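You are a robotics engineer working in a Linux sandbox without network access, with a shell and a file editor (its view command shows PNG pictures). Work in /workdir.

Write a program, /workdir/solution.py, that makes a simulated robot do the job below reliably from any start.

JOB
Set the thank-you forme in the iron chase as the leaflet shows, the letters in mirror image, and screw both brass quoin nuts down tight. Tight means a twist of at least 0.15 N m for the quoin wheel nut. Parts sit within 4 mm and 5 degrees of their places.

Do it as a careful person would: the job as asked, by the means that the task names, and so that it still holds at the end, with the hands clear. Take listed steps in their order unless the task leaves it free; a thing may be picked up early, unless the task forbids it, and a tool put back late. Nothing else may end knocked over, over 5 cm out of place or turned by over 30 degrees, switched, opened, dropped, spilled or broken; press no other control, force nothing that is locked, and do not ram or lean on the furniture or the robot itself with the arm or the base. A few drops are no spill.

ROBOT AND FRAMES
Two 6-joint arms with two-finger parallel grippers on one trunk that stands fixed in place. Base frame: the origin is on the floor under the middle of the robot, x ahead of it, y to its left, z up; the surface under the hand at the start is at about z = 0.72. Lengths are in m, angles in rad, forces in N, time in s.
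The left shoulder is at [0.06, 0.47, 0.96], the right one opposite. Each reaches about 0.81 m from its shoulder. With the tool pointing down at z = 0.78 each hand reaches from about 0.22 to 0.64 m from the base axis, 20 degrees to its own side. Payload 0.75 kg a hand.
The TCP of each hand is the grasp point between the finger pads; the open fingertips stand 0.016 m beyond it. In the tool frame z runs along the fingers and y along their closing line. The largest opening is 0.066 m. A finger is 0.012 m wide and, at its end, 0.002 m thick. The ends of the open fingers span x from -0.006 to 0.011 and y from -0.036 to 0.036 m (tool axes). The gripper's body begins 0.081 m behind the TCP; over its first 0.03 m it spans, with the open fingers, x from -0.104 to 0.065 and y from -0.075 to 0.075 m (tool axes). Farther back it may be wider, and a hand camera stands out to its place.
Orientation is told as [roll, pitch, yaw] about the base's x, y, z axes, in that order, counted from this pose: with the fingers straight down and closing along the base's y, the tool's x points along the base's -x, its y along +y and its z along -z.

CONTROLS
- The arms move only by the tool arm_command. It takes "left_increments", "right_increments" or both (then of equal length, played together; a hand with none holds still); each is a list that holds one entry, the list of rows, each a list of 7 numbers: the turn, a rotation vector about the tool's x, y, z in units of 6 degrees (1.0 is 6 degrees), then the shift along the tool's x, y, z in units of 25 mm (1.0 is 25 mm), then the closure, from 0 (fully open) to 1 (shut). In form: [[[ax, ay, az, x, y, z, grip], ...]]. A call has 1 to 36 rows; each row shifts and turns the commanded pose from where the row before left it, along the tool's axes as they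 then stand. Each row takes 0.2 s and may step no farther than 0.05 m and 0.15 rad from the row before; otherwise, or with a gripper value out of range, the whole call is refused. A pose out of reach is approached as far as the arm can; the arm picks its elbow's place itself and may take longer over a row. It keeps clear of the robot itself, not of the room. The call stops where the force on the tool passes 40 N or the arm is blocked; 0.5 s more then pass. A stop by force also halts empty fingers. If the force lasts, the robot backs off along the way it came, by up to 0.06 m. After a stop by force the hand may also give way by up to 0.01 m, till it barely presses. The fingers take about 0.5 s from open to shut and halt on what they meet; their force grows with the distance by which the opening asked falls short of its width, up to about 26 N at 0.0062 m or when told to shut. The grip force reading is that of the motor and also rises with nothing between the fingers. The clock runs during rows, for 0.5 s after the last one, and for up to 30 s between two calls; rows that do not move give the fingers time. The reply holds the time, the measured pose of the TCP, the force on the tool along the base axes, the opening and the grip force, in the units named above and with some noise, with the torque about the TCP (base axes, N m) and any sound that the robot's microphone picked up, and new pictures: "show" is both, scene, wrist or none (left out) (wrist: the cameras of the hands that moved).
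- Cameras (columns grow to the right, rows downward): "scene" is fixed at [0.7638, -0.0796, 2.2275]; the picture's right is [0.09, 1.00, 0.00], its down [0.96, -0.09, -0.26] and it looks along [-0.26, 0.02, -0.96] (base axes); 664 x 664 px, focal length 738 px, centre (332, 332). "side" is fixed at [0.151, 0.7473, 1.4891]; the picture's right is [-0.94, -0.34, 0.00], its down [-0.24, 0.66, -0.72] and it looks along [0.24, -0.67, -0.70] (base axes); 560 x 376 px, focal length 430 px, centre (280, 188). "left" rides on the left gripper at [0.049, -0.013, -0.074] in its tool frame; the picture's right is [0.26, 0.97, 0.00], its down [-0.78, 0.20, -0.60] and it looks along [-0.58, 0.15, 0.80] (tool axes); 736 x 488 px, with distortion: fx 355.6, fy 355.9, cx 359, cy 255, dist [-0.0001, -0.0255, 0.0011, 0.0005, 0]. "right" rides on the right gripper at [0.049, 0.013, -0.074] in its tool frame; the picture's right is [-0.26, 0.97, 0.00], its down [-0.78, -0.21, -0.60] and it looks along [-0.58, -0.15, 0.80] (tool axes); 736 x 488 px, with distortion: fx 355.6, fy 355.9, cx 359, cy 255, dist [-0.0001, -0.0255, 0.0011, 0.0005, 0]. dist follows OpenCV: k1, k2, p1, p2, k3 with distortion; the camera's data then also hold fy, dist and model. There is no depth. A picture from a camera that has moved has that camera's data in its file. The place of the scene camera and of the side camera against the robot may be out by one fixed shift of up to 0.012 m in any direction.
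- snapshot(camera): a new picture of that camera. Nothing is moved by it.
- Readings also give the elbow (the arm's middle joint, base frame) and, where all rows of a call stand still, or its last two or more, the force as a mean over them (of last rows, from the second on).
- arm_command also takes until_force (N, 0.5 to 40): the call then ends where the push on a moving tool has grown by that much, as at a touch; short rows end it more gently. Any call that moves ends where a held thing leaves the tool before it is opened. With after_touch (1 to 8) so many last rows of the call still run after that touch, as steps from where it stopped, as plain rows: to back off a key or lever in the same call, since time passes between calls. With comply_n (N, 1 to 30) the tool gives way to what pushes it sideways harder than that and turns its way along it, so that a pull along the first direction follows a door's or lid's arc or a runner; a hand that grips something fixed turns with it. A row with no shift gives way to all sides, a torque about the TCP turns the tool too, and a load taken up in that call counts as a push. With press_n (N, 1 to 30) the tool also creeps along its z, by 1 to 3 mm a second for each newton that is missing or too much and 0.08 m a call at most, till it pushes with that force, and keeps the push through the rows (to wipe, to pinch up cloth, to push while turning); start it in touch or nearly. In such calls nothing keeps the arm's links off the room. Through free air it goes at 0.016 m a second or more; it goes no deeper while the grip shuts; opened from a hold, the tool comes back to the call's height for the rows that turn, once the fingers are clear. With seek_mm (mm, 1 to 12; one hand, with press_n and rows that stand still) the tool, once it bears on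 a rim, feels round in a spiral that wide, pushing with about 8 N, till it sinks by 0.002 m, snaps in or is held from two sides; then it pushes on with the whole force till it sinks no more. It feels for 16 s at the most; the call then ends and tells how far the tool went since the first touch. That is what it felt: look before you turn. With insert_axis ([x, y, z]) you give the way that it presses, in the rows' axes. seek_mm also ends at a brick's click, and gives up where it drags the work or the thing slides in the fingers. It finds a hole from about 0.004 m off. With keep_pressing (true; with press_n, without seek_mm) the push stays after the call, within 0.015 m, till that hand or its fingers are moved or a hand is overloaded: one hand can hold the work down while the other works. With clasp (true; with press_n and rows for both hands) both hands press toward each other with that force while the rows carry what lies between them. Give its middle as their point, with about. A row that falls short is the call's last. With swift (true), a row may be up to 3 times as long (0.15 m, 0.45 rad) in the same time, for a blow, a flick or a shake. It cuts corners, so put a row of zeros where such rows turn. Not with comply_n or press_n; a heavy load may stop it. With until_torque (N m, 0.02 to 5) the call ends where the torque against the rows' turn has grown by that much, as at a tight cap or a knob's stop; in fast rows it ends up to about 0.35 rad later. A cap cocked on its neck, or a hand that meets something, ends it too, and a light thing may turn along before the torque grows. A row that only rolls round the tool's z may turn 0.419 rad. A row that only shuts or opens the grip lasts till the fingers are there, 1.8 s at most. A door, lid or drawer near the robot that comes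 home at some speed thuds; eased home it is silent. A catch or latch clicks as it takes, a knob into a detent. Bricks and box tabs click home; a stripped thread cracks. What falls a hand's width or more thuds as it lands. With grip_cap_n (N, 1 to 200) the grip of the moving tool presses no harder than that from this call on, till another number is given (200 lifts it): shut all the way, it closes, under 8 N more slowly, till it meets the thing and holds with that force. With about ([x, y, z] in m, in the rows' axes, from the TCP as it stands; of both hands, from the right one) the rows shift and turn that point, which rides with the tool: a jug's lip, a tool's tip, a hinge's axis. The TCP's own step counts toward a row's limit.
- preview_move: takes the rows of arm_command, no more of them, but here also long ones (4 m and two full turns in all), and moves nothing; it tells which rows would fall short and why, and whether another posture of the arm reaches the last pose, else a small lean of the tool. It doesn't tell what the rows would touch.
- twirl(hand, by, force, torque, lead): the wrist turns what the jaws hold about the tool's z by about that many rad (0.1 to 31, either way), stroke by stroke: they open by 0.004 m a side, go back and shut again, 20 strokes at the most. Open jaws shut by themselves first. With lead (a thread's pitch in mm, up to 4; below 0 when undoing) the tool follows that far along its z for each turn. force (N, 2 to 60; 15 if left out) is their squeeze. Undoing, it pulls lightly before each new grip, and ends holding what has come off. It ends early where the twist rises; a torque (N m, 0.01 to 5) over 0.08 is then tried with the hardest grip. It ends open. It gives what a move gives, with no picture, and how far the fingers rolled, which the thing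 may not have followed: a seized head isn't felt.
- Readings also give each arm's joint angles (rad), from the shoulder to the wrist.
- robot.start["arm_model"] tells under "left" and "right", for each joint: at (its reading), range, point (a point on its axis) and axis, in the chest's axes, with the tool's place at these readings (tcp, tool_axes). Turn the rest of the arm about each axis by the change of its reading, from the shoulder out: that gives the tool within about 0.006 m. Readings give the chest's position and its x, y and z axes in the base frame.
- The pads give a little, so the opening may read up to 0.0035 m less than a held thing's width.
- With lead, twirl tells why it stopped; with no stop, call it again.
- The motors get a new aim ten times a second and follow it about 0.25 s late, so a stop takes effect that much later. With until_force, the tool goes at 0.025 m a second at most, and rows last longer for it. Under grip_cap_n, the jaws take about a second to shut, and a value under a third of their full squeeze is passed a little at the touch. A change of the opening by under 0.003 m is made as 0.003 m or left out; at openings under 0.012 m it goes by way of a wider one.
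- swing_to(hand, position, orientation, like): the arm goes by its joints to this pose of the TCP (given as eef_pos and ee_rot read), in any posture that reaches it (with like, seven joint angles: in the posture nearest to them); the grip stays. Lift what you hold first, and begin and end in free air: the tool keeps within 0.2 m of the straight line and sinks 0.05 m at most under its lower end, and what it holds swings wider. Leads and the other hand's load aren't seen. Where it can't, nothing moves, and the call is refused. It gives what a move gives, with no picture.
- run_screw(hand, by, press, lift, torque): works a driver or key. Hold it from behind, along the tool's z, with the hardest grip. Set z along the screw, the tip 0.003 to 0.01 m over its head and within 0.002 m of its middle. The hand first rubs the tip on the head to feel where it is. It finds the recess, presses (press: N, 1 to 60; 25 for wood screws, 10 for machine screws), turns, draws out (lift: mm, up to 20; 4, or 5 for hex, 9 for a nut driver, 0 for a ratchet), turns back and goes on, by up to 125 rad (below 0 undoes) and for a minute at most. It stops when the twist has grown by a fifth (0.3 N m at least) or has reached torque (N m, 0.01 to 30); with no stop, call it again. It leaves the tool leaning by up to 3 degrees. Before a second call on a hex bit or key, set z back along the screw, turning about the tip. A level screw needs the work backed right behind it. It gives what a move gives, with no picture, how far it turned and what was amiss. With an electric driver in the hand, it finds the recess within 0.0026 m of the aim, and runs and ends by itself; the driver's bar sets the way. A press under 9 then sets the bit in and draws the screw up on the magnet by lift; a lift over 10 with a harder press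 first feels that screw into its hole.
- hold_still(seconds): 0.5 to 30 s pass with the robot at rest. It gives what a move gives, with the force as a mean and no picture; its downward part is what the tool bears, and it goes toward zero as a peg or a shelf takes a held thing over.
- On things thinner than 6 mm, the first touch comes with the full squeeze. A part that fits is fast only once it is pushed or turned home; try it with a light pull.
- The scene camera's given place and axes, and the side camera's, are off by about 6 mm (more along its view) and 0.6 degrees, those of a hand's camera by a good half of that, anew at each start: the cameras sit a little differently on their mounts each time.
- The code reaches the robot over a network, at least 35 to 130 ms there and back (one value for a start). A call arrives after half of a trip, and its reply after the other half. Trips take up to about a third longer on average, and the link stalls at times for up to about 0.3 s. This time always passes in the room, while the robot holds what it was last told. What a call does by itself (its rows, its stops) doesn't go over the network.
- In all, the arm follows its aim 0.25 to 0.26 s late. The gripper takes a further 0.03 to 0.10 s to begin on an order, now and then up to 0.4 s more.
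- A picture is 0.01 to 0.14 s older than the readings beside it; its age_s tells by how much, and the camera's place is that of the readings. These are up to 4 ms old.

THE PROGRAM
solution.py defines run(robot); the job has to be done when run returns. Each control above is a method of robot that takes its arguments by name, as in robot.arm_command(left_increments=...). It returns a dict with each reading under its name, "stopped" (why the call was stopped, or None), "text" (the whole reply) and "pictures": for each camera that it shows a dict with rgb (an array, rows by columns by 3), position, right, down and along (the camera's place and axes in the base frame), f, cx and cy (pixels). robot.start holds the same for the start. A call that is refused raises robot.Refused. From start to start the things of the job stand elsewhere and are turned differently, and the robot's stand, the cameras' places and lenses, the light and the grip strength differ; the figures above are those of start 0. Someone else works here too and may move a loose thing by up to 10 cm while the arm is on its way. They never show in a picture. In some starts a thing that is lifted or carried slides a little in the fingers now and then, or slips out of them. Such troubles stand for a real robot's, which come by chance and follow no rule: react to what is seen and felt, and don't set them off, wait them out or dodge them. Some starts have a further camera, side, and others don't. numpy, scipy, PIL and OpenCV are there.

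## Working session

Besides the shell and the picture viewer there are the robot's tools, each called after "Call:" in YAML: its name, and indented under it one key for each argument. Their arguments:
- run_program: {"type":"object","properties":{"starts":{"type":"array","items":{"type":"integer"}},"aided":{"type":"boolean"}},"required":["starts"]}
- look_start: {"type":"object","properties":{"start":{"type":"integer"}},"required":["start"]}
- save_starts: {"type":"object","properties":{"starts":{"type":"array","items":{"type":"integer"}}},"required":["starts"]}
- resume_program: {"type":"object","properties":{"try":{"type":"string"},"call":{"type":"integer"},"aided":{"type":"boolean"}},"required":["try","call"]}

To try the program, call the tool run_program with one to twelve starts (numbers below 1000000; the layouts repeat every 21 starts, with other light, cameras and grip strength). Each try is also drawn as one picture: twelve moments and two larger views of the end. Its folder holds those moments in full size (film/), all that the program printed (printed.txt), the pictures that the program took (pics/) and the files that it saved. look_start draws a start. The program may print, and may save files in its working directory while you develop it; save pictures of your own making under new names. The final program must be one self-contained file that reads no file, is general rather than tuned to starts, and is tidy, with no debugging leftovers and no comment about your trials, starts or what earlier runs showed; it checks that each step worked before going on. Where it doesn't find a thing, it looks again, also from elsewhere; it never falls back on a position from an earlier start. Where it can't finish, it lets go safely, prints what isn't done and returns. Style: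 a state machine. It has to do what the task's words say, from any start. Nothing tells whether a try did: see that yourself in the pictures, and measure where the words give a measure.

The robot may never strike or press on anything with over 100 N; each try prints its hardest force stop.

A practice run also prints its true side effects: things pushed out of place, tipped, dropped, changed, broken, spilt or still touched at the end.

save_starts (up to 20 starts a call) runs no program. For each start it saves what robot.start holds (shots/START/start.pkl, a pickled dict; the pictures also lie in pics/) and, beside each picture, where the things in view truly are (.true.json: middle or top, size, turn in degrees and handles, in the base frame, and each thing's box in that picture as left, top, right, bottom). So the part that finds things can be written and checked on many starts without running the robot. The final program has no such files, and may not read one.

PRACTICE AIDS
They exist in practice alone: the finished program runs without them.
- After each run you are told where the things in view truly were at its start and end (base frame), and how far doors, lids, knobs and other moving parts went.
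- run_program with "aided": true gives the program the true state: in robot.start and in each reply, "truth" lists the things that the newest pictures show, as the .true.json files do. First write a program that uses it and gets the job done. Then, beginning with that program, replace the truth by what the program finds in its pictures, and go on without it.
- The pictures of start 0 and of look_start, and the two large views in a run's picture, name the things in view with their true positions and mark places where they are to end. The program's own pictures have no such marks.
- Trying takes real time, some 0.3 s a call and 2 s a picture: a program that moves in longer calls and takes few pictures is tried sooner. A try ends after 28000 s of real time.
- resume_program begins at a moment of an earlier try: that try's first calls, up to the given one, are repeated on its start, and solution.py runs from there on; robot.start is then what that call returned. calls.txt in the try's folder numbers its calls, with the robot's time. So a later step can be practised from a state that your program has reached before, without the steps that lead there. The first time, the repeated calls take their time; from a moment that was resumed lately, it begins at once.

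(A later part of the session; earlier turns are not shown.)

```bash
cd /workdir; cat src/90_job.py
```

```text
# ------------------------------------------------------------------ the job

PARKS = {"left": hand_pose(340, 517, 930, 0.17), "right": hand_pose(340, -517, 930, -0.17)}
# Views of the chase: the spot in it (for the left arm), the camera's distance, the hand's facing and the slant.
CHASE_VIEWS = [((0, 0), 330, 0.0, 0.2), ((0, 0), 270, 1.1, 0.3), ((-40, 40), 190, 2.0, 0.3), ((40, 40), 170, 0.6, 0.1),
               ((-40, -40), 170, -0.5, 0.2), ((0, 0), 270, -1.2, 0.3), ((-40, 40), 200, -2.1, 0.3)]
MOST_SETBACKS = 16
MOST_PUSHES = 10
MOST_STROKES = 45
TIGHT = 0.22


class Job:
    """The state machine. A state is a method that does one step, checks it and returns the next state."""

    def __init__(self, robot):
        self.robot, self.room = robot, Room()
        self.arms = [Arm(robot, side) for side in SHOULDERS]
        self.to_do = forme()
        self.calibration = self.coverage = None
        self.thing = self.plan = None
        self.expected = []
        self.reviewed = False
        self.refusals = self.strokes = self.firm_strokes = 0

    @property
    def slot(self):
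        return self.to_do[0]

    @property
    def goal(self):
        return self.room.chase @ self.slot.pose

    def run(self):
        state = self.prepare
        while state:
            state = self.step(state)
        if self.to_do:
            print("Not done:", ", ".join(slot.kind.name for slot in self.to_do))

    def step(self, state):
        try:
            return state()
        except (Setback, self.robot.Refused) as setback:
            print(f"{state.__name__}: {setback}")
            if not self.to_do or self.slot.setbacks > MOST_SETBACKS + 4:
                return None
            self.slot.setbacks += 1
            return self.recover

    # Moves and looks that several states share.

    def nearest_arm(self, point):
        return min(self.arms, key=lambda arm: length(point - SHOULDERS[arm.side]))

    def park(self, arm):
        if not arm.parked:
            arm.drift = np.eye(4)
            arm.follow(self.room.route(arm, PARKS[arm.side]))
            arm.parked = True

    def travel(self, arm, pose, opening=None):
        """Takes an arm to a pose, with the other one out of its way."""
        for other in self.arms:
            if other is not arm:
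                self.park(other)
        self.arm, arm.parked, arm.drift = arm, False, np.eye(4)
        if opening is not None:
            arm.asked_opening = opening
        arm.follow(self.room.route(arm, pose))

    def view_from_above(self, arm, sights, distance, facing=None, slant=0.0):
        pose = self.room.viewpoint(arm, sights, distance, facing, slant)
        if pose is None:
            return None
        self.travel(arm, pose, FULL_OPENING)
        return arm.look()

    def lift(self, height=HOVER):
        self.arm.glide(raised(self.arm.pose, height))

    def align(self, view):
        """Corrects the arm's pose, and the view's, by where the chase shows."""
        found = fit_pose([view], chase_shape, self.room.chase, [1, 1, 0.6, 0.003, 0.003, 0.003], (6, 5, 4),
                         self.room.boxes() + self.room.studs())
        if found.matched > 25 and found.share > 0.5 and length(found.values[:3]) < 2.5:
            correction = self.room.chase @ inverse(found.pose)
            self.arm.drift, view.pose = correction @ self.arm.drift, correction @ view.pose

    def locate(self, view, reach):
        """Updates the present thing's pose from a view, and says whether it shows well enough."""
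        found = max((find_near(view, Thing(self.thing.kind, pose), reach, self.room.obstacles(self.thing))
                     for pose in [self.thing.pose] + self.expected), key=lambda fitted: fitted.matched * fitted.share)
        sure = found.share > 0.55 and found.matched > 20 and found.doubt[:2].max() < 1.2
        if sure:
            self.thing.pose, self.expected = found.pose, []
        return sure

    def locate_in_chase(self):
        self.arm.grip(FULL_OPENING)
        view = self.arm.look()
        for facing in (0.0, 1.2, -1.2, None):
            if view:
                self.align(view)
                if self.locate(view, 12):
                    return
            if facing is not None:
                view = self.view_from_above(self.arm, self.thing.box.surface(50), 200, facing)
        self.lose()

    def lose(self):
        """Gives up what was known of the present thing, so that it is searched for."""
        self.room.forget(self.thing)
        self.coverage = Coverage(origin(self.thing.pose), [self.room.leaflet])
        self.arm.load, self.expected = None, []
        raise Setback(f"the {self.thing.kind.name} is not where it was")

    def check_hold(self):
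        self.thing.pose = self.arm.pose @ self.arm.in_hand
        if not -4.5 < self.arm.opening - self.plan.width < 2:
            self.lose()

    def look_at_load(self):
        """Finds how the thing sits in the fingers; gives the view with the thing blanked out."""
        arm = self.arm
        view = arm.look()
        self.check_hold()
        found = find_in_hand(view, arm)
        if found.share > 0.5 and found.matched > 15:
            arm.in_hand = inverse(arm.pose) @ found.pose
        view.hide(Box(arm.pose @ arm.in_hand, arm.load.kind.size).surface(50), 6)
        return view

    def hand_for(self, pose):
        return pose @ inverse(self.arm.in_hand)

    def let_go(self):
        arm = self.arm
        self.thing.pose = arm.pose @ arm.in_hand
        arm.grip(self.plan.width + RELEASE)
        arm.load = None
        self.lift()

    # The states.

    def prepare(self):
        """Parks the arms, finds the cameras on the hands, and the chase and the leaflet on the table."""
        for arm in self.arms:
            arm.anchor()
            seen = arm.find_mount(self.robot.start["pictures"][arm.side])
            self.park(arm)
            if not seen:
                arm.find_mount(arm.picture())
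        scene = View(self.robot.snapshot(camera="scene")["pictures"]["scene"])
        (chase, chase_score), (leaflet, leaflet_score) = find_chase(scene), find_leaflet(scene)
        if chase_score < 0.3:
            raise Setback("the chase is not in sight")
        self.room.chase, self.calibration = chase, Calibration(chase)
        if leaflet_score > 0.5:
            self.room.leaflet = leaflet_box(leaflet)
        return self.calibrate

    def calibrate(self):
        """Measures the chase and each arm's joint offsets."""
        room, calibration = self.room, self.calibration
        for arm in self.arms:
            if arm.errors.any():
                continue
            mirror = np.sign(SHOULDERS[arm.side][1])
            views = [self.view_from_above(arm, moved(room.chase, FRAME_BAND.points / 2 + (x, mirror * y, 0)),
                                          distance + 15 * self.slot.setbacks, mirror * facing, slant)
                     for (x, y), distance, facing, slant in CHASE_VIEWS]
            if not calibration.add([view for view in views if view]):
                raise Setback("the views of the chase do not agree")
            chase = calibration.chase_at(calibration.values)
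            room.leaflet.pose = shift(*origin(chase - room.chase)) @ room.leaflet.pose
            room.chase = chase
        self.calibration, self.coverage = None, Coverage(origin(room.chase), [room.bed(), room.leaflet])
        return self.survey

    def scan(self):
        coverage = self.coverage
        spots = coverage.next_spots(self.arm.side)
        view = self.view_from_above(self.nearest_arm(spots.mean(0)), spots, coverage.DISTANCES[coverage.round],
                                    coverage.FACINGS[coverage.round])
        if view:
            coverage.tick_off(self.room.spot(view)[0])

    def survey(self):
        """Looks over the whole table once."""
        self.scan()
        return self.choose if self.coverage.roughly_done() else self.survey

    def choose(self):
        """Takes up the next slot: with the part that is in it already, or with one from the table."""
        if not self.to_do or self.slot.setbacks > MOST_SETBACKS:
            return self.finish
        slot, self.strokes, self.firm_strokes = self.slot, 0, 0
        if slot in self.room.placed:
            self.thing = self.room.placed[slot]
            return {QUOIN: self.check_quoin, NUT: self.screw}.get(slot.kind, self.nudge)
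        if not self.reviewed and (slot.kind is QUOIN or slot.setbacks > 1):
            return self.review
        candidates = [thing for thing in self.room.loose if thing.kind is slot.kind]
        if not candidates:
            return self.search
        self.thing = max(candidates, key=lambda thing: thing.score)
        return self.inspect

    def search(self):
        """Looks at another patch of the table for a part that is missing."""
        if not self.coverage.unseen.any() and not self.coverage.next_round():
            return self.finish
        self.scan()
        return self.choose

    def inspect(self):
        """Makes sure from near by what the part is, how it lies and what lies round it."""
        thing = self.thing
        for facing in (None, 1.0):
            view = self.view_from_above(self.nearest_arm(origin(thing.pose)), thing.box.surface(50),
                                        200 + thing.kind.size[0] / 4, facing)
            found = [other for other in self.room.spot(view)[1] if other.kind is thing.kind] if view else []
            if found:
                self.thing = min(found, key=lambda other: length(origin(other.pose - thing.pose)))
                return self.grasp
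        self.lose()

    def grasp(self):
        thing = self.thing
        plan = self.plan = plan_transfer(self.room, self.arms, self.slot, thing)
        arm, thing.pose = plan.arm, plan.pose
        self.travel(arm, raised(thing.pose @ plan.rock @ plan.grip, HOVER), FULL_OPENING)
        found = find_near(arm.look(), thing, 7, self.room.obstacles(thing))
        if found.share < 0.5:
            raise Setback("the part does not show under the hand")
        hand = found.pose @ plan.rock @ plan.grip
        above = raised(hand, max(thing.kind.size[2] + 5 - tip_of(plan.grip)[2], 0))
        arm.asked_opening = plan.width + APPROACH
        arm.glide(above)
        arm.settle(above, 2.5)
        if not arm.descend(hand):
            raise Setback("the fingers do not get down beside the part")
        arm.settle(hand, 2, 2)
        arm.grip(0)
        arm.load, arm.in_hand = thing, centred(inverse(arm.pose) @ found.pose @ plan.rock, plan.grip)
        self.check_hold()
        self.room.forget(thing)
        self.lift()
        self.look_at_load()
        self.refusals = 0
        return self.carry

    def carry(self):
        """Takes the load to its slot; or to a free spot, if it needs another grip or the slot keeps refusing it."""
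        lay_aside = self.refusals >= (2 if self.slot.kind not in (QUOIN, NUT) else 4) or self.slot.setbacks > MOST_SETBACKS
        self.plan = plan_delivery(self.room, self.slot, self.plan, lay_aside)
        self.travel(self.arm, raised(self.hand_for(self.plan.target), HOVER - 6))
        self.check_hold()
        if self.plan.staged:
            self.reviewed &= not lay_aside
            return self.stage
        self.refusals += 1
        return {QUOIN: self.seat_quoin, NUT: self.start_nut}.get(self.slot.kind, self.set_down)

    def stage(self):
        """Lays the part on the table, to be taken again with another grip or by the other arm."""
        self.look_at_load()
        if not self.arm.descend(self.hand_for(raised(self.plan.target, -0.5))):
            self.room.taken.append(Box(self.plan.target, self.thing.kind.size))
            raise Setback("something lies on the spot")
        self.let_go()
        self.thing.pose, self.thing.score = self.plan.target, 1.0
        self.room.loose.append(self.thing)
        return self.choose

    def line_up(self, height):
        """Brings the load this far over its set-down, by a fresh look at it and at the chase."""
        self.align(self.look_at_load())
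        hand = raised(self.hand_for(self.plan.target), height)
        self.arm.glide(hand)
        self.arm.settle(hand, 1.5)

    def lower(self, height):
        """Lowers the load to this height over its set-down, and says whether it got there."""
        there = self.arm.descend(raised(self.hand_for(self.plan.target), height))
        self.check_hold()
        return there

    def leave_in_chase(self, pose):
        self.let_go()
        self.thing.pose = pose
        self.room.placed[self.slot] = self.thing
        return self.choose

    def set_down(self):
        """Lays the part on the chase's bed, near its slot."""
        self.line_up(25)
        if not self.lower(-0.5):
            raise Setback("the part does not get down to the bed")
        self.reviewed = False
        return self.leave_in_chase(level(*origin(self.thing.pose)[:2], BED, heading(self.thing.pose)))

    def nudge(self):
        """Pushes the part towards the far left corner, a stroke at a time, until it sits in its slot."""
        thing, room = self.thing, self.room
        self.locate_in_chase()
        gaps = gaps_to(room.chase, thing, self.goal)
        for axis in np.argsort(-gaps):
            if gaps[axis] > self.slot.play + 0.15 * max(0, self.strokes - 4) and self.strokes < MOST_PUSHES:
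                push = plan_push(room, self.arms, thing, self.goal, axis, min(4 + self.strokes, 9))
                if push:
                    self.push(push)
                    return self.nudge
        if gaps.max() > 3.5 and self.strokes == MOST_PUSHES:
            raise Setback("the part does not go into its slot")
        for slot, other in room.placed.items():
            if other is not thing and other.overlaps(thing):
                other.pose = room.chase @ slot.pose
        return self.next_slot

    def push(self, push):
        arm = push.arm
        self.strokes += 1
        self.travel(arm, raised(push.start, 24), push.opening)
        arm.settle(raised(push.start, 24), 2.5)
        if arm.descend(push.start):
            arm.glide(push.end, 2.5, free=False)
            self.expected = [push.outcome]
            back = origin(push.start - push.end)
            arm.glide(shift(*back * min(1, 11 / length(back))) @ push.end, free=False)
        self.lift()

    def review(self):
        """Looks the forme over; every part that is not at home in its slot is taken up again."""
        room, astray = self.room, []
        sights = moved(room.chase, FRAME_BAND.points * 0.8)
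        view = self.view_from_above(self.nearest_arm(origin(room.chase)), sights, 240)
        if view:
            self.align(view)
            for slot, self.thing in room.placed.items():
                if slot.kind not in (QUOIN, NUT):
                    self.expected = [room.chase @ slot.pose]
                    if not self.locate(view, 4) or gaps_to(room.chase, self.thing, room.chase @ slot.pose).max() > slot.play:
                        astray.append(slot)
        self.to_do, self.expected, self.reviewed = astray + self.to_do, [], True
        return self.choose

    def seat_quoin(self):
        """Lowers the quoin over its stud as far as the fingers can follow, and lets it drop home."""
        self.line_up(18)
        if not self.lower(8):
            raise Setback("the quoin does not go over its stud")
        if not self.lower(-1):
            raise Setback("the quoin does not go in beside the forme")
        return self.leave_in_chase(self.goal)

    def check_quoin(self):
        self.locate_in_chase()
        return self.next_slot

    def start_nut(self):
        """Stands the nut on its stud and turns it on, so far that a light pull does not lift it."""
        arm, seat = self.arm, self.goal
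        self.line_up(8)
        self.lower(0)
        turns = seat @ turn(2, -np.linspace(0, NUT_START, 10)) @ inverse(seat)
        arm.follow(turns @ self.hand_for(self.plan.target), free=False)
        turned_on = arm.pose
        arm.glide(raised(turned_on, 7), free=False)
        if arm.height_over(turned_on) > 3.5:
            raise Setback("the nut does not take the thread")
        arm.glide(turned_on, free=False)
        return self.leave_in_chase(raised(seat, 8))

    def screw(self):
        """Gives the nut one stroke, until it is down on the quoin and has twice held against the twist."""
        nut, seat = self.thing, self.goal
        arm, hands = plan_stroke(self.room, self.arms, nut, seat)
        self.travel(arm, raised(hands[0], origin(nut.pose - seat)[2] + 9), NUT_OPENING)
        view = arm.look()
        self.align(view)
        found = find_on_stud(view, seat)
        if found.share < 0.6 or found.matched < 15:
            self.lose()
        nut.pose, height = found.pose, origin(found.pose - seat)[2]
        if self.firm_strokes >= 2 and height < 3:
            self.lift()
            return self.next_slot
        if self.strokes >= MOST_STROKES:
            raise Setback("the nut does not go down")
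        self.strokes += 1
        hands = raised(hands, max(0, height - 1))
        arm.descend(hands[0])
        arm.settle(hands[0], 2.5)
        if arm.miss(hands[0]) < 4:
            arm.grip(0)
            if abs(arm.opening - NUT.size[1]) < 3.5:
                arm.follow(hands, free=False)
                self.firm_strokes = self.firm_strokes + 1 if arm.torque > TIGHT else 0
            arm.grip(NUT_OPENING)
        return self.screw

    def next_slot(self):
        self.to_do.pop(0)
        return self.choose

    def recover(self):
        """Gets the hand clear after a setback and goes on from what it holds."""
        arm = self.arm
        if not arm.load:
            arm.grip(min(arm.opening + RELEASE, FULL_OPENING))
        self.lift(max(0, TABLE + 55 - tip_of(arm.pose)[2]))
        arm.anchor()
        if self.coverage is None:
            if self.slot.setbacks > MOST_SETBACKS:
                return self.finish
            return self.calibrate if self.calibration else self.prepare
        if arm.load:
            self.check_hold()
            return self.carry
        return self.choose

    def finish(self):
        for arm in self.arms:
            self.park(arm)


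def run(robot):
    Job(robot).run()
```

```bash
cd /workdir; cat src/70_room.py src/75_forme.py src/80_plans.py src/85_survey.py
```

```text
# ------------------------------------------------- the room and ways through it

TABLE_TOP = Box(shift(500, 0, TABLE - 50), (2000, 2000, 50))
STAND = [Box(shift(-20, 0, TABLE), (400, 1400, 82))] + [Box(shift(x, y, TABLE), (150, 150, 300))
                                                       for x, y, _ in SHOULDERS.values()]


def clearance(points, boxes, most=40.0):
    """The least distance of each set of points (last but one axis) from the boxes, up to most."""
    least = np.full(points.shape[:-2], float(most))
    middles = (points.min(-2) + points.max(-2)) / 2
    radii = length(points.max(-2) - middles)
    for box in boxes:
        near = box.distance(middles.reshape(-1, 3)).reshape(radii.shape) - radii < least
        if near.any():
            least[near] = np.minimum(least[near], box.distance(points[near]).min(-1))
    return least


class Room:
    """What is known to stand on the table."""

    def __init__(self):
        self.chase = None
        self.leaflet = leaflet_box(shift(560, 0, TABLE), 1600)
        self.loose = []
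        self.placed = {}
        self.taken = []

    def walls(self):
        thick = (OUTSIDE[0] - INSIDE[0]) / 2
        x, y = (np.array(INSIDE) + thick) / 2
        return ([Box(self.chase @ shift(side * x, 0, 0), (thick, OUTSIDE[1], WALL)) for side in (1, -1)]
                + [Box(self.chase @ shift(0, side * y, 0), (OUTSIDE[0], thick, WALL)) for side in (1, -1)])

    def studs(self):
        return [Box(self.chase @ shift(*stud, 0), STUD) for stud in STUDS]

    def bed(self):
        return Box(raised(self.chase, TABLE - BED), (*PLATE, BED - TABLE))

    def boxes(self, *left_out):
        return [thing.box for thing in self.loose + list(self.placed.values()) if thing not in left_out]

    def obstacles(self, *left_out):
        return STAND + [self.leaflet] + ([] if self.chase is None else self.walls() + self.studs()) + self.boxes(*left_out)

    def forget(self, thing):
        self.loose = [other for other in self.loose if other is not thing]
        self.placed = {slot: other for slot, other in self.placed.items() if other is not thing}

    def spot(self, view):
        """Brings the loose things up to date with a view; gives its spotter and what it found."""
        spotter = Spotter(view, self.obstacles(*self.loose), self.bed())
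        found = [new for new in spotter.things() if not any(
            old.kind is not new.kind and old.score > new.score + 0.1 and old.overlaps(new) for old in self.loose)]
        self.loose = found + [old for old in self.loose
                              if not any(old.overlaps(new) for new in found) and not spotter.misses(old)]
        return spotter, found

    def route(self, arm, end):
        """The lowest clear way to a pose: up, across and down."""
        points = np.concatenate([finger_points(max(arm.opening, arm.asked_opening), (0, 15, 35)), BODY_POINTS])
        if arm.load:
            points = np.concatenate([points, Box(arm.in_hand, arm.load.kind.size).surface(12)])
        boxes = self.obstacles(arm.load) + [TABLE_TOP]
        start, best = arm.pose, None
        heights = tip_of(start)[2], tip_of(end)[2]
        detours = sorted(itertools.product(range(0, 260, 12), (0, -50, 50, -120)), key=lambda way: way[0] + abs(way[1]) / 3)
        for rise, bulge in detours:
            first, last = (raised(pose, max(0, min(heights) + rise - z)) for pose, z in zip((start, end), heights))
            across = sweep(arm.side, first, last, np.linspace(0, 1, 40), bulge)
            if arm.slack(across)[1:-1].min() < min(0.01, arm.slack(start)):
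                continue
            wanted = np.minimum(10, 3 + 0.25 * np.minimum(*(length(origin(across - pose)) for pose in (start, end))))
            spare = (clearance(moved(across, points), boxes, 12) - wanted).min()
            if best is None or spare > best[0] + 0.5:
                best = spare, first, last, bulge
            if spare >= 0:
                break
        if best is None:
            raise Setback("no way to the pose")
        _, first, last, bulge = best
        legs = [sweep(arm.side, first, last, eased(first, last, 22 if arm.load else 30), bulge)]
        if origin(first - start)[2] > 1:
            legs.insert(0, straight(start, first, eased(start, first, 20)))
        if origin(last - end)[2] > 1:
            legs.append(straight(last, end, eased(last, end, 20)))
        return np.concatenate(legs)

    def viewpoint(self, arm, sights, distance, facing=None, slant=0.0):
        """A pose from which the arm's camera has these points in clear view, from about that slant.

        Facing tells how far the hand is turned from pointing away from its shoulder; left out, it turns little.
        """
        target = sights.mean(0)
        away = np.arctan2(*(target - SHOULDERS[arm.side])[1::-1])
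        turns = span(2.4, 0.3) if facing is None else facing + span(0.25, 0.25)
        yaw, lean, roll, far = grid(away + turns, span(0.9, 0.1), span(0.6, 0.15), [1.0, 1.2, 1.5])
        poses = hand_pose(0, 0, 0, yaw, lean, roll)
        camera = poses @ arm.mount
        ray = camera[:, :3, :3] @ [0, -0.34, 0.94]
        poses[:, :3, 3] += target - ray * (distance * far)[:, None] - origin(camera)
        cost = (np.arccos(-ray[:, 2]) - slant) ** 2 + 0.3 * roll ** 2 + 0.5 * (far - 1)
        cost += 0.02 * wrap(yaw - heading(arm.pose)) ** 2 * (facing is None)
        poses, cost = (values[arm.slack(poses) > 0.08] for values in (poses, cost))
        cost += 1 - arm.blank.sees(moved(inverse(poses), sights)).mean(1)
        points = np.concatenate([finger_points(FULL_OPENING, (0, 35)), BODY_POINTS])
        for pose in poses[np.argsort(cost)[:300]]:
            placed = moved(pose, points)
            if placed[:, 2].min() > TABLE + 45 and clearance(placed[None], self.obstacles())[0] > 18:
                return pose
        return None
# --------------------------------------------------------------- the forme

@dataclass(eq=False)
class Slot:
    """A part's place in the chase's frame, with the forme pushed into the far left corner, and the gap it may keep."""
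    kind: Kind
    pose: np.ndarray
    play: float = 1.5
    setbacks: int = 0


def forme():
    """The slots in the leaflet's order."""
    far, left = np.array(INSIDE) / 2
    side_x, x = far - NARROW.size[0] / 2, far
    slots = [Slot(NARROW, shift(side_x, left - NARROW.size[1] / 2, 0))]
    rows = [[WIDE], [BLOCKS[name] for name in "KNAHT"], [REGLET], [BLOCKS[name] for name in ("heart", *"UOY", "heart")],
            [WIDE]]
    for row in rows:
        y = left - NARROW.size[1]
        for kind in row:
            upright = kind.name in BLOCKS
            deep, wide = kind.size[:2] if upright else kind.size[1::-1]
            slots.append(Slot(kind, level(x - deep / 2, y - wide / 2, 0, 0 if upright else np.pi / 2)))
            y -= wide
        x -= deep
    slots.append(Slot(NARROW, shift(side_x, y - NARROW.size[1] / 2, 0)))
    for slot in (slots[0], slots[-2], slots[-1]):
        slot.play = 0.7
    slots += [Slot(QUOIN, level(*stud, 0, yaw)) for stud, yaw in zip(STUDS, (np.pi / 2, 0))]
    return slots + [Slot(NUT, shift(*stud, WALL)) for stud in STUDS]
# ---------------------------------------------------------------- planning

RELEASE = 3.5
APPROACH = 12.0
LOW_FINGERS = (0, 3, 6, 9, 13, 17, 22)
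GAPS = np.array([3, 5, 7, 9, 12, 16, 21, 27, 36, 48, 62, 80.0])
PUSH_ROOM = 16.5
STAGING_COST = 5.0
BETWEEN_ARMS = (280, 0)
NUT_START = 1.0
NUT_OPENING = 35.0


@dataclass
class Grips:
    """Poses of the hand in a part's frame, with the width between the fingers and a cost for each."""
    poses: np.ndarray
    widths: np.ndarray
    costs: np.ndarray

    def __getitem__(self, keep):
        return Grips(self.poses[keep], self.widths[keep], self.costs[keep])

    def clearance(self, parts, extra, boxes):
        """How far the hand, so much wider open, stays from the boxes with each grip on a part at its pose."""
        hands, least = parts @ self.poses, np.zeros(len(self.poses))
        for width in np.unique(self.widths):
            these = self.widths == width
            least[these] = clearance(moved(hands[these], finger_points(width + extra, LOW_FINGERS)), boxes, 6)
        return np.minimum(least, clearance(moved(hands, BODY_POINTS), boxes + [TABLE_TOP], 14) - 8)


def grips_for(kind):
    long, wide, _ = kind.size
    if kind is NUT:
        offsets, heights, yaws = [0], [1.5], np.arange(12) * np.pi / 6
    elif kind is QUOIN:
        offsets, heights, yaws = [0], [6.5], [0, np.pi]
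    elif kind.name in BLOCKS:
        offsets, heights, yaws = [0], [8, 12], np.arange(4) * np.pi / 2
    else:
        offsets, heights, yaws = np.array([-1, -0.8, -0.4, 0, 0.4, 0.8, 1]) * (long / 2 - 8), [5, 7], [0, np.pi]
    offset, height, yaw, lean = grid(offsets, heights, yaws, span(0.66, 0.11))
    ahead = 4 * np.tan(lean)
    lowest = np.maximum(height, (heights[0] if kind is QUOIN else 1.5) + 5 * np.abs(np.sin(lean)))
    poses = hand_pose(offset + ahead * np.cos(yaw), ahead * np.sin(yaw), lowest, yaw, lean)
    costs = 10 * lean ** 2 + (offset / 38) ** 2 + 0.3 * (height - heights[0]) + (0.3 + 8 * lean ** 2) * (lean < 0)
    return Grips(poses, np.where(np.abs(np.sin(yaw)) > 0.9, long, wide), costs)


def twins(thing):
    """The poses in which the thing looks as it does."""
    return [thing.pose, thing.pose @ turn(2, np.pi)] if thing.kind.period == np.pi else [thing.pose]


def set_downs(room, slot, thing):
    """Where a part may be let go on its way into a slot, with a cost for each pose.

    Type and furniture go down a little way off, to leave room for the fingers, and are pushed home afterwards.
    """
    goal = room.chase @ slot.pose
    if slot.kind is QUOIN:
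        return raised(goal, 8.5)[None], np.zeros(1)
    if slot.kind is NUT:
        return goal @ shift(0, 0, 5) @ turn(2, np.arange(18) * np.pi / 9), np.zeros(18)
    x, y, yaw = grid(GAPS, GAPS, span(0.06 if slot.kind.size[0] > 100 else 0, 0.03))
    poses = shift(-x, -y, 0) @ slot.pose @ turn(2, yaw)
    points = moved(poses, Box(np.eye(4), slot.kind.size).surface(4))
    low, high = points.min(1)[:, :2], moved(slot.pose, Box(np.eye(4), slot.kind.size).surface(50)).max(0)[:2]
    usable = (low + np.array(INSIDE) / 2 > PUSH_ROOM - 100 * np.abs(yaw)[:, None]).all(1)
    for stud in STUDS:
        passing = moved(shift(-x, -y, 0) @ slot.pose, Box(np.eye(4), slot.kind.size).surface(50)).min(1)[:, :2]
        usable &= ~((passing < np.add(stud, 5)) & (high > np.subtract(stud, 5))).all(1)
    spare = clearance(moved(room.chase, points), room.obstacles(thing), 5)
    usable &= spare > 1.8
    costs = 0.08 * (x + y) + 0.0007 * (x ** 2 + y ** 2) + 10 * np.abs(yaw) + 0.6 * np.maximum(0, 3.5 - spare) ** 2
    return (room.chase @ poses)[usable], costs[usable]


def placing_costs(room, arms, slot, thing, grips, margin=JOINT_MARGIN):
    """The set-downs, and what it costs each arm (first axis) to reach each (second) with each grip (third)."""
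    poses, costs = set_downs(room, slot, thing)
    turns = turn(2, -np.linspace(0, NUT_START, 6 if slot.kind is NUT else 1))
    strains = np.max([[arm.strain((poses @ turned)[:, None] @ grips.poses, margin) for arm in arms] for turned in turns], 0)
    total, others = np.full(strains.shape, np.inf), room.obstacles(thing)
    for index in np.argsort(costs):
        worth = (costs[index] + strains[:, index] < total.min(1)).any(0)
        if worth.any():
            spare = grips[worth].clearance(poses[index], RELEASE, others)
            cost = np.where(spare > 0.2, costs[index] + 0.4 * np.maximum(0, 2.5 - spare) ** 2, np.inf)
            total[:, index, worth] = cost + strains[:, index, worth]
    return poses, total


def staging_spots(room, thing, period):
    """Free poses on the table between the arms, turned by up to period, with a cost for each."""
    x, y, yaw = grid(np.arange(215, 440, 16), span(280, 20), np.arange(0, max(period, 0.1) - 0.01, np.pi / 8))
    poses = level(x, y, TABLE, yaw)
    boxes = room.obstacles(thing) + room.taken + [room.bed()]
    spare = clearance(moved(poses, Box(np.eye(4), thing.kind.size).surface(12)), boxes, 35)
    return poses[spare > 12], ((35 - spare) / 15)[spare > 12] ** 2


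@dataclass
class Transfer:
    """One arm's pick of a thing at a pose, and where it is taken: to a set-down, or to a staging spot for another pick.

    A thing that is too far off for the grip is taken with the hand rocked over, which tips it into the fingers.
    """
    arm: Arm
    pose: np.ndarray
    rock: np.ndarray
    grip: np.ndarray
    width: float
    target: np.ndarray
    staged: bool


def plan_transfer(room, arms, slot, thing):
    grips, others = grips_for(thing.kind), room.obstacles(thing)
    poses, placing = placing_costs(room, arms, slot, thing, grips)
    spots, spot_costs = staging_spots(room, thing, thing.kind.period)
    onward = 60 + length(origin(spots)[:, :2] - BETWEEN_ARMS) / 20
    at_spots = [arm.strain(spots[:, None] @ grips.poses) for arm in arms]
    for strains, costs in zip(at_spots, placing.min(1, initial=np.inf) + grips.costs):
        onward = np.minimum(onward, (strains + costs).min(1))
    best = np.inf, None
    for angle, pose, (index, arm) in itertools.product((0, 0.1, -0.1, 0.2, -0.2, 0.3, -0.3), twins(thing), enumerate(arms)):
        rock = shift(0, 0, thing.kind.size[1] * abs(angle) / 4) @ turn(0, angle)
        picking = grips.costs + arm.strain(pose @ rock @ grips.poses) + 20 * abs(angle)
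        if picking.min() >= best[0]:
            continue
        spare = grips.clearance(pose @ rock, APPROACH, others)
        picking = np.where(spare > 0.5, picking + 0.1 * (6 - spare) ** 2, np.inf)
        ways = [(spots, at_spots[index] + (spot_costs + onward + STAGING_COST)[:, None] + picking, True),
                (poses, placing[index] + picking, False)]
        for targets, costs, staged in ways[:1 if angle else 2]:
            for target, grip in zip(*np.unravel_index(np.argsort(costs, axis=None)[:40], costs.shape)):
                if costs[target, grip] < best[0] and (
                        not staged or grips[[grip]].clearance(targets[target], APPROACH, others)[0] > 2):
                    best = costs[target, grip], Transfer(arm, pose, rock, grips.poses[grip], grips.widths[grip],
                                                         targets[target], staged)
    if best[1] is None:
        raise Setback("no way to take it")
    return best[1]


def plan_delivery(room, slot, plan, lay_aside):
    """The plan, fitted to the grip that the hand really has. Where that won't do, the load goes to a staging spot."""
    arm, thing = plan.arm, plan.arm.load
    grip = inverse(arm.in_hand)
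    if not (plan.staged or lay_aside):
        held = Grips(grip[None], np.array([plan.width]), np.zeros(1))
        poses, costs = placing_costs(room, [arm], slot, thing, held, JOINT_MARGIN / 3)
        if costs.min(initial=np.inf) < np.inf:
            return replace(plan, target=poses[costs.argmin()])
    spots, costs = staging_spots(room, thing, 2 * np.pi)
    if plan.staged:
        costs += length(origin(spots - plan.target)) + 50 * np.abs(wrap(heading(spots) - heading(plan.target)))
    costs += length(origin(spots)[:, :2] - BETWEEN_ARMS) / 50 + arm.strain(spots @ grip, JOINT_MARGIN / 3)
    if costs.min(initial=np.inf) == np.inf:
        raise Setback("no room to lay it down")
    return replace(plan, target=spots[costs.argmin()], staged=True)


@dataclass
class Push:
    arm: Arm
    opening: float
    start: np.ndarray
    end: np.ndarray
    outcome: np.ndarray


def gaps_to(chase, thing, goal):
    """How far the thing's corners, at most, are short of their places along the chase's two axes."""
    corners = Box(np.eye(4), thing.kind.size).surface(500)
    pose = min(twins(thing), key=lambda twin: abs(wrap(heading(twin) - heading(goal))))
    return ((moved(goal, corners) - moved(pose, corners)) @ chase[:3, :2]).max(0)


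def plan_push(room, arms, thing, goal, axis, beyond):
    """A stroke of the fingertips that drives a thing along an axis of the chase, towards its goal and so far beyond."""
    way = room.chase @ turn(2, axis * np.pi / 2)
    corners, home = (moved(inverse(way) @ pose, Box(np.eye(4), thing.kind.size).surface(50)) for pose in (thing.pose, goal))
    face, middle, top = corners[:, 0].min(), corners[:, 1].mean(), min(thing.kind.size[2], 20)
    breadth, best = np.ptp(home[:, 1]), (np.inf, None)
    for opening in [0] + [opening for opening in (16, 56) if opening < breadth - 22]:
        spin, lean, roll, low, run_up, aside = grid(np.arange(0, 4, 2 if opening else 1) * np.pi / 2, span(0.72, 0.12),
                                                    span(0.6, 0.1), [4, 7.5], [5, 2.5], span(20 * (opening > 30), 20))
        hands = turn(0, roll) @ turn(1, -lean) @ turn(2, spin) @ DOWN @ shift(*-TIP)
        points = moved(hands, finger_points(opening, np.arange(0, 26, 1.5)))
        rise = low - points[..., 2].min(1)
        ahead = np.where(points[..., 2] + rise[:, None] < top, points[..., 0], -99)
        front = ahead.max(1)
        touching = ahead > front[:, None] - 0.6
        sides = [end_of(np.where(touching, points[..., 1], np.nan), axis=1) for end_of in (np.nanmin, np.nanmax)]
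        spread = np.minimum(sides[1] - sides[0], breadth)
        overhang = front - points[:, ahead.shape[1] // 2 * np.array([[0], [1]]) + np.arange(10), 0].max((1, 2))
        stop = np.minimum(home[:, 0].min(), face + 14 + 2 * spread)
        start, arrive = (way @ shift(x - front, middle + aside - (sides[0] + sides[1]) / 2, rise) @ hands
                         for x in (face - run_up, stop))
        end = way @ shift(beyond * (stop == home[:, 0].min()), 0, 0) @ inverse(way) @ arrive
        costs = (5 * (lean ** 2 + roll ** 2) + 6 * (overhang / (top - low)) ** 2 - np.sqrt(spread) / 2 + 0.2 * low
                 - 0.5 * run_up + 0.05 * np.abs(aside) + np.where((opening > 0) & (spread < opening), np.inf, 0))
        fingers, others = finger_points(opening, LOW_FINGERS), room.obstacles(thing)
        for arm in arms:
            strained = costs + (arm.strain(start) + arm.strain(end)) / 2
            usable = strained < best[0]
            if not usable.any():
                continue
            first, last = start[usable], arrive[usable]
            spare = np.minimum.reduce([clearance(moved(first, fingers), others, 5)] + [
                clearance(moved(hand, fingers), others, 3) + 2.5 for hand in ((first + last) / 2, last)] + [
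                clearance(moved(hand, BODY_POINTS), others + [TABLE_TOP], 14) - 8 for hand in (first, last)])
            total = np.where(spare > 0.8, strained[usable] + 0.25 * np.maximum(0, 3.5 - spare) ** 2, np.inf)
            total += 1.5 * arm.parked + 0.1 * wrap(heading(first) - heading(arm.pose)) ** 2
            if total.min() < best[0]:
                pick = total.argmin()
                outcome = shift(*way[:3, 0] * (stop[usable][pick] - corners[:, 0].min())) @ thing.pose
                best = total[pick], Push(arm, opening, first[pick], end[usable][pick], outcome)
    return best[1]


def plan_stroke(room, arms, nut, seat):
    """An arm and its poses along a long clockwise turn about a nut's stud, leaning as little as need be."""
    yaws, options = -np.arange(0, 4 * np.pi, 0.13), []
    fingers, others = finger_points(NUT_OPENING, LOW_FINGERS), room.obstacles(nut)
    for arm, lean in itertools.product(arms, np.arange(0, 0.75, 0.05)):
        hands = seat @ turn(2, yaws) @ hand_pose(4 * np.tan(lean), 0, 2.5 + 5 * np.sin(lean), 0, lean)
        strains = arm.strain(hands)
        usable = ((strains < 1.2) & (clearance(moved(hands, fingers), others, 3) > 1.5)
                  & (clearance(moved(hands, BODY_POINTS), others + [TABLE_TOP], 10) > 8))
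        usable[1:] &= np.abs(np.diff(arm.joints_for(hands), axis=0)).max(1) < 0.3
        runs, count = ndimage.label(usable)
        if count:
            run = np.flatnonzero(runs == np.bincount(runs)[1:].argmax() + 1)
            run = run[max(0, len(run) // 2 - 15):][:30]
            options.append((15 / len(run) + 4 * lean + strains[run].mean() / 2, arm, hands[run]))
    if not options:
        raise Setback("no way to turn the nut")
    return min(options, key=lambda option: option[0])[1:]
# ---------------------------------------------------------- searching the table

class Coverage:
    """The spots on the table that the arms can reach, and which of them a search has yet to see."""
    DISTANCES = (290, 215, 250)
    FACINGS = (0.0, 1.2, -1.2)
    SLIVER = 11

    def __init__(self, near, left_out):
        x, y = grid(np.arange(235, 800, 30), span(690, 30))
        spots = np.c_[x, y, np.full_like(y, TABLE + 14)]
        reach = np.min([length((spots - shoulder)[:, :2]) for shoulder in SHOULDERS.values()], 0)
        self.spots = spots[(reach < 730) & (clearance(spots[:, None], left_out) > 30)]
        self.neighbours = length(self.spots[:, None] - self.spots) < 125
        self.unseen = np.ones(len(self.spots), bool)
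        self.near, self.round = near, 0

    def next_spots(self, side):
        """A patch of unseen spots: a large one, near the place of interest and on this arm's side of the table."""
        gains = self.gains()
        costs = (length(self.spots - self.near) / 120 - np.sqrt(gains) / 2 + 10 * (gains < self.SLIVER)
                 + 3 * (self.spots[:, 1] * SHOULDERS[side][1] < 0))
        first = np.where(self.unseen, costs, np.inf).argmin()
        best = np.where(self.neighbours[first], gains - length(self.spots - self.spots[first]) / 30, -np.inf).argmax()
        patch = self.spots[self.neighbours[best] & self.unseen]
        self.unseen &= length(self.spots - self.spots[first]) > 35
        return patch

    def tick_off(self, spotter):
        around = [spotter.clear(self.spots + offset) for offset in np.c_[circle(44, 4), np.zeros(4)]]
        self.unseen &= ~np.all(around, 0)

    def gains(self):
        """How many unseen spots lie round each spot."""
        return (self.neighbours & self.unseen).sum(1)

    def roughly_done(self):
        return not (self.gains()[self.unseen] >= self.SLIVER).any()

    def next_round(self):
        self.unseen[:] = True
        self.round += 1
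        return self.round < len(self.DISTANCES)
```

```bash
cd /workdir; cat src/30_sight.py src/50_chase.py
```

```text
# ------------------------------------------------------------------- sight

BRIGHT = np.array([1.0, 1.0, 1.0]) / 3
YELLOW = np.array([0.0, 1.0, -1.0])
RED = np.array([1.0, -1.25, 0.25])
GREEN = np.array([0.0, 1.3, -0.5])


@dataclass
class Outline:
    """Points on edges; across each edge, going outward, the colour rises along contrast."""
    points: np.ndarray
    along: np.ndarray
    outward: np.ndarray
    contrast: np.ndarray
    either_way: np.ndarray

    def __getitem__(self, keep):
        return Outline(*(field[keep] for field in vars(self).values()))

    def __add__(self, other):
        return Outline(*(np.concatenate(pair) for pair in zip(vars(self).values(), vars(other).values())))

    def placed(self, pose):
        rotation = pose[:3, :3].T
        return Outline(moved(pose, self.points), self.along @ rotation, self.outward @ rotation,
                       self.contrast, self.either_way)

    def faces(self, eye):
        return ((eye - self.points) * self.outward).sum(1) > 0

    def silhouette(self, eye, depth):
        """The outline of a prism with this top rim: its foot where the wall is in view."""
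        return Outline(self.points - np.outer(self.faces(eye), [0, 0, depth]), self.along, self.outward,
                       self.contrast, self.either_way)


def rim(corners, z, step, contrast, either_way=False):
    """Outline of a level polygon, counter-clockwise about its inside."""
    corners = np.c_[corners, np.full(len(corners), z)]
    corners = corners[length(corners - np.roll(corners, 1, 0)) > 0]
    points, along = [], []
    for start, end in zip(corners, np.roll(corners, -1, 0)):
        count = max(1, round(length(end - start) / step))
        points.append(start + np.outer((np.arange(count) + 0.5) / count, end - start))
        along.append(np.tile((end - start) / length(end - start), (count, 1)))
    points, along = np.concatenate(points), np.concatenate(along)
    return Outline(points, along, np.cross(along, [0, 0, 1]), np.tile(contrast, (len(points), 1)),
                   np.full(len(points), either_way))


def rectangle(long, wide):
    return np.array([[1, 1], [-1, 1], [-1, -1], [1, -1]]) * [long / 2, wide / 2]


def circle(diameter, count):
    angles = np.arange(count) * 2 * np.pi / count
    return np.c_[np.cos(angles), np.sin(angles)] * diameter / 2 / np.cos(np.pi / count)


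class View:
    """A picture and the pose of its camera (right, down, along)."""

    def __init__(self, picture, pose=None):
        axes = np.array([picture["right"], picture["down"], picture["along"]]).T
        self.pose = frame(axes, np.array(picture["position"]) * 1000) if pose is None else pose
        self.rgb = cv2.GaussianBlur(picture["rgb"].astype(np.float32), (0, 0), 0.7)
        self.focal = np.array([picture["f"], picture.get("fy", picture["f"])])
        self.centre = np.array([picture["cx"], picture["cy"]])
        self.distortion = picture.get("dist", np.zeros(5))
        self.free = np.zeros(self.rgb.shape[:2], np.uint8)
        self.free[3:-3, 3:-3] = 1

    @property
    def eye(self):
        return origin(self.pose)

    def project(self, points):
        local = (points - self.eye) @ self.pose[:3, :3]
        x, y = (local[..., i] / np.maximum(local[..., 2], 1.0) for i in (0, 1))
        k1, k2, p1, p2, k3 = self.distortion
        r2 = np.minimum(x * x + y * y, 2.0)
        gain = 1 + r2 * (k1 + r2 * (k2 + r2 * k3))
        bent = [x * gain + 2 * p1 * x * y + p2 * (r2 + 2 * x * x), y * gain + p1 * (r2 + 2 * y * y) + 2 * p2 * x * y]
        return np.clip(np.stack(bent, -1) * self.focal + self.centre, -9000, 9000)

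    def rays(self, pixels):
        """Unit vectors through these pixels, in the camera's own frame."""
        plain = ((pixels - self.centre) / self.focal).reshape(-1, 1, 2)
        plain = cv2.undistortPoints(plain.astype(float), np.eye(3), np.array(self.distortion, float)).reshape(-1, 2)
        rays = np.c_[plain, np.ones(len(plain))]
        return (rays / length(rays)[:, None]).reshape(pixels.shape[:-1] + (3,))

    def on_level(self, pixels, z):
        """The points at height z that show at these pixels."""
        rays = self.rays(pixels) @ self.pose[:3, :3].T
        return self.eye + rays * ((z - self.eye[2]) / np.minimum(rays[..., 2], -1e-3))[..., None]

    def segments(self):
        """The ends of the long straight edges in the picture."""
        grey = np.clip(20 * np.sqrt(self.rgb @ BRIGHT), 0, 255).astype(np.uint8)
        lines = cv2.createLineSegmentDetector().detect(grey)[0]
        ends = np.zeros((0, 2, 2)) if lines is None else lines.reshape(-1, 2, 2).astype(float)
        return ends[(length(ends[:, 0] - ends[:, 1]) > 30) & (self.sample(self.free, ends.mean(1)) > 0)]

    def hide(self, points, margin):
        """Blinds the view to the hull of these points."""
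        hull = cv2.convexHull(np.round(self.project(points)).astype(np.int32))
        cv2.fillConvexPoly(self.free, hull, 0)
        cv2.polylines(self.free, [hull], True, 0, 2 * margin + 1)

    @staticmethod
    def sample(image, pixels):
        flat = pixels.reshape(-1, 2).astype(np.float32)
        rows = np.resize(flat, (len(flat) // 1024 + 1, 1024, 2))
        values = cv2.remap(image, rows, None, cv2.INTER_LINEAR).reshape((-1,) + image.shape[2:])
        return values[:len(flat)].reshape(pixels.shape[:-1] + image.shape[2:])

    def colours(self, points):
        return self.sample(self.rgb, self.project(points))

    def sees(self, points, blockers=()):
        seen = self.sample(self.free, self.project(points)) > 0
        for box in blockers:
            seen &= box.crossed(self.eye, points) > 0.985
        return seen

    def normals(self, outline):
        """Where an outline lies in the picture, with its direction and its outward normal there."""
        pixels = self.project(outline.points)
        along = self.project(outline.points + 0.1 * outline.along) - pixels
        along /= length(along)[:, None] + 1e-12
        normal = along[:, ::-1] * [1, -1]
        outward = self.project(outline.points + 0.1 * outline.outward) - pixels
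        return pixels, along, normal * np.sign((outward * normal).sum(1))[:, None]

    def edges(self, outline, reach):
        """For each point the strongest edge within reach (px): its pixel, its normal and whether it is clear."""
        pixels, along, normal = self.normals(outline)
        across = np.arange(-reach - 1, reach + 2)
        strips = (pixels[:, None, None] + across[:, None, None] * normal[:, None, None]
                  + np.arange(-2, 3)[:, None] * along[:, None, None])
        profile = (self.sample(self.rgb, strips).mean(2) * outline.contrast[:, None]).sum(2)
        slope = profile[:, 2:] - profile[:, :-2]
        slope = np.where(outline.either_way[:, None], np.abs(slope), slope)
        slope *= self.sample(self.free, strips[:, 1:-1, 2])
        before, middle, after = slope[:, :-2], slope[:, 1:-1], slope[:, 2:]
        peaks = np.where((middle >= before) & (middle > after), middle, 0)
        best = (np.sqrt(np.maximum(peaks, 0)) * (1 - 0.5 * (across[2:-2] / reach) ** 2)).argmax(1)
        before, middle, after, peak = (a[np.arange(len(best)), best] for a in (before, middle, after, peaks))
        offset = across[2:-2][best] + np.clip(0.5 * (after - before) / (2 * middle - before - after + 1e-6), -1, 1)
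        return pixels + offset[:, None] * normal, normal, peak > 2.5


@dataclass
class Fit:
    """Share tells how much of the outline lies on edges; least_share the same for its worse direction, x or y."""
    values: np.ndarray
    doubt: np.ndarray
    matched: int
    share: float
    least_share: float
    pose: np.ndarray


def visible_outline(view, shape, pose, blockers=()):
    outline = shape(moved(inverse(pose), view.eye[None])[0])
    return outline[view.sees(moved(pose, outline.points), blockers)]


def fit(views, shape, poses_of, spread, reaches, start=None, blockers=()):
    """Finds the values for which the shape, at poses_of(values) in the views, lies on their edges.

    The values are taken to lie about spread from zero. Edges are sought within each of the reaches (px) in turn.
    """
    spread = np.maximum(spread, 1e-6)
    values = np.zeros(len(spread)) if start is None else start
    prior = np.diag(1 / spread ** 2)

    def misses(trial):
        return np.concatenate([((view.project(moved(pose, points)) - pixels) * normal).sum(1)
                               for pose, (view, points, pixels, normal) in zip(poses_of(trial), matches)])

    for reach in reaches:
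        matches, facings, clears = [], [], []
        for view, pose in zip(views, poses_of(values)):
            outline = visible_outline(view, shape, pose, blockers)
            pixels, normal, clear = view.edges(outline.placed(pose), reach)
            matches.append((view, outline.points[clear], pixels[clear], normal[clear]))
            facings.append(outline.outward[:, :2] ** 2)
            clears.append(clear)
        errors = misses(values)
        slopes = np.array([(misses(values + nudge) - errors) / nudge.sum() for nudge in np.diag(spread / 1000)]).T
        for scale in (reach, reach / 1.5, reach / 2, reach / 3):
            weighted = slopes.T / (1 + (errors / scale) ** 2) ** 2
            information = weighted @ slopes + prior
            step = -np.linalg.solve(information, weighted @ errors + prior @ values)
            values, errors = values + step, errors + slopes @ step
    hits, facings = np.concatenate(clears), np.concatenate(facings)
    hits[hits] = np.abs(errors) < reaches[-1] / 3
    return Fit(values, np.sqrt(np.diag(np.linalg.inv(information))), int(hits.sum()), hits.sum() / max(len(hits), 1),
               ((hits @ facings + 0.5) / (facings.sum(0) + 1)).min(), poses_of(values)[0])


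def fit_pose(views, shape, guess, spread, reaches=(8, 5, 3, 3), blockers=()):
    """Fits a pose that lies within about spread of the guess, along and about the guess's own axes."""
    return fit(views, shape, lambda values: [guess @ twist(values)] * len(views), np.array(spread, float), reaches,
               blockers=blockers)


def edge_scores(view, outline, poses, aside):
    """How well an outline meets edges in the view at each of the poses, by the colours so far to its sides."""
    outside, inside = (view.project(moved(poses, outline.points + way * outline.outward)) for way in (aside, -aside))
    rise = ((view.sample(view.rgb, outside) - view.sample(view.rgb, inside)) * outline.contrast).sum(-1)
    rise = np.where(outline.either_way, np.abs(rise), rise)
    return (np.tanh(rise / 20) * view.sample(view.free, outside) * view.sample(view.free, inside)).mean(-1)
# --------------------------------------------------------------- the chase

TABLE = 720.0
BED = 726.0
WALL = 14.0
INSIDE = (177.6, 204.2)
OUTSIDE = (209.6, 236.2)
PLATE = (226.0, 272.6)
FRAME_RIMS = rim(rectangle(*INSIDE)[::-1], WALL, 4, BRIGHT) + rim(rectangle(*OUTSIDE), WALL, 4, BRIGHT)
FRAME_BAND = rim(rectangle(*(np.add(INSIDE, OUTSIDE) / 2)), WALL, 10, BRIGHT)
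STUDS = ((-75.1, 13.3), (0.0, -88.2))
STUD = (8.0, 8.0, 22.7)


def chase_shape(eye):
    """The chase's dark frame where it stands out against what lies behind it."""
    return FRAME_RIMS[~FRAME_RIMS.faces(eye)]


def frame_scores(view, poses):
    """How much the view looks like a dark frame at each of these poses, from 0 to 1."""
    samples = [view.project(moved(poses, FRAME_BAND.points + aside * FRAME_BAND.outward)) for aside in (0, 14, -22)]
    dark, outer, inner = (np.log(view.sample(view.rgb, pixels) @ BRIGHT + 8) for pixels in samples)
    free = np.prod([view.sample(view.free, pixels) for pixels in samples], 0)
    return (np.clip(np.minimum(outer, inner) - dark, -0.1, 0.3) * free).mean(1) / 0.3


def find_chase(view):
    """The chase's rough pose from a view of the whole table, and how sure that is."""
    x, y = grid(500 + span(220, 5), span(300, 5))
    found = [(level(x, y, BED, yaw), frame_scores(view, level(x, y, BED, yaw))) for yaw in span(0.3, 0.06)]
    poses, scores = max(found, key=lambda pair: pair[1].max())
    return poses[scores.argmax()], scores.max()


class Calibration:
    """Finds the chase's pose and the arms' joint offsets from the hands' views of the chase."""
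    CHASE_SPREAD = [25, 25, 0.02]
    ERROR_SPREAD = [0.016, 0.007, 0.007, 0.05, 0.05, 0.05, 0.004, 0.004]

    def __init__(self, rough):
        self.rough = rough
        self.spread = np.array(self.CHASE_SPREAD + 2 * self.ERROR_SPREAD)
        self.values = np.zeros(len(self.spread))
        self.views = []

    def chase_at(self, values):
        return self.rough @ level(values[..., 0], values[..., 1], 0, values[..., 2])

    @staticmethod
    def columns(arm):
        return slice(3, 11) if arm.side == "left" else slice(11, 19)

    def seen_at(self, view, values):
        """Where the chase would show in a view that was taken with other offsets."""
        camera = view.arm.camera(view.joints, values[..., self.columns(view.arm)])
        return view.pose @ inverse(camera) @ self.chase_at(values)

    def square_up(self, views):
        """Offsets for which the straight edges round the chase run along its sides."""
        planes = []
        for view in views:
            ends = view.segments()
            near = np.abs(moved(inverse(self.rough), view.on_level(ends.mean(1), BED))[:, :2]) < np.add(OUTSIDE, 90) / 2
            rays = view.rays(ends[near.all(1)])
            planes.append(np.cross(rays[:, 0], rays[:, 1]))

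        def misses(change):
            sides = [(inverse(view.pose) @ self.seen_at(view, self.values + change * self.spread))[:3, :2] for view in views]
            return np.concatenate([np.abs(plane @ side).min(1) / 0.002 for plane, side in zip(planes, sides)] + [change])

        change = np.zeros(len(self.values))
        for scale in (10, 4, 1.5):
            change = least_squares(misses, change, loss="cauchy", f_scale=scale, max_nfev=15).x
        return self.values + change * self.spread

    def slide(self, views, values):
        """The chase shifted to where the views show its frame best."""
        trials = np.tile(values, (31 * 31, 1))
        trials[:, :2] = np.stack(grid(span(45, 3), span(45, 3)), -1)
        return trials[sum(frame_scores(view, self.seen_at(view, trials)) for view in views).argmax()]

    def refine(self, views, values):
        return fit(views, chase_shape, lambda trial: [self.seen_at(view, trial) for view in views],
                   self.spread, (16, 12, 9, 7, 5, 4, 4), values)

    def first_fit(self, views):
        """The best fit to these views alone, begun from several places."""
        guess, best = self.slide(views, self.square_up(views)), None
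        for offset in sorted(itertools.product((0, -6, 6), repeat=2), key=length):
            found = self.refine(views, guess + np.r_[offset, np.zeros(len(guess) - 2)])
            best = found if best is None or found.share > best.share else best
            if best.share > 0.92:
                break
        return best

    def merged(self, views, values):
        """Values that come nearest to these for the new views and to the present ones for the earlier views."""
        wanted = ([(view, inverse(self.seen_at(view, values))) for view in views]
                  + [(view, inverse(self.seen_at(view, self.values))) for view in self.views])

        def misses(scaled):
            return np.concatenate([untwist(back @ self.seen_at(view, scaled * self.spread)) * [2, 2, 2, 200, 200, 200]
                                   for view, back in wanted] + [scaled])

        return least_squares(misses, values / self.spread, max_nfev=15).x * self.spread

    def add(self, views):
        """Takes in one arm's views and says whether they agree with the chase's shape."""
        found = self.first_fit(views)
        if found.share < 0.8 or found.matched < 30 * len(views):
            return False
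        self.values = self.refine(self.views + views, self.merged(views, found.values)).values
        self.views += views
        for view in self.views:
            view.arm.errors = self.values[self.columns(view.arm)]
        return True
```

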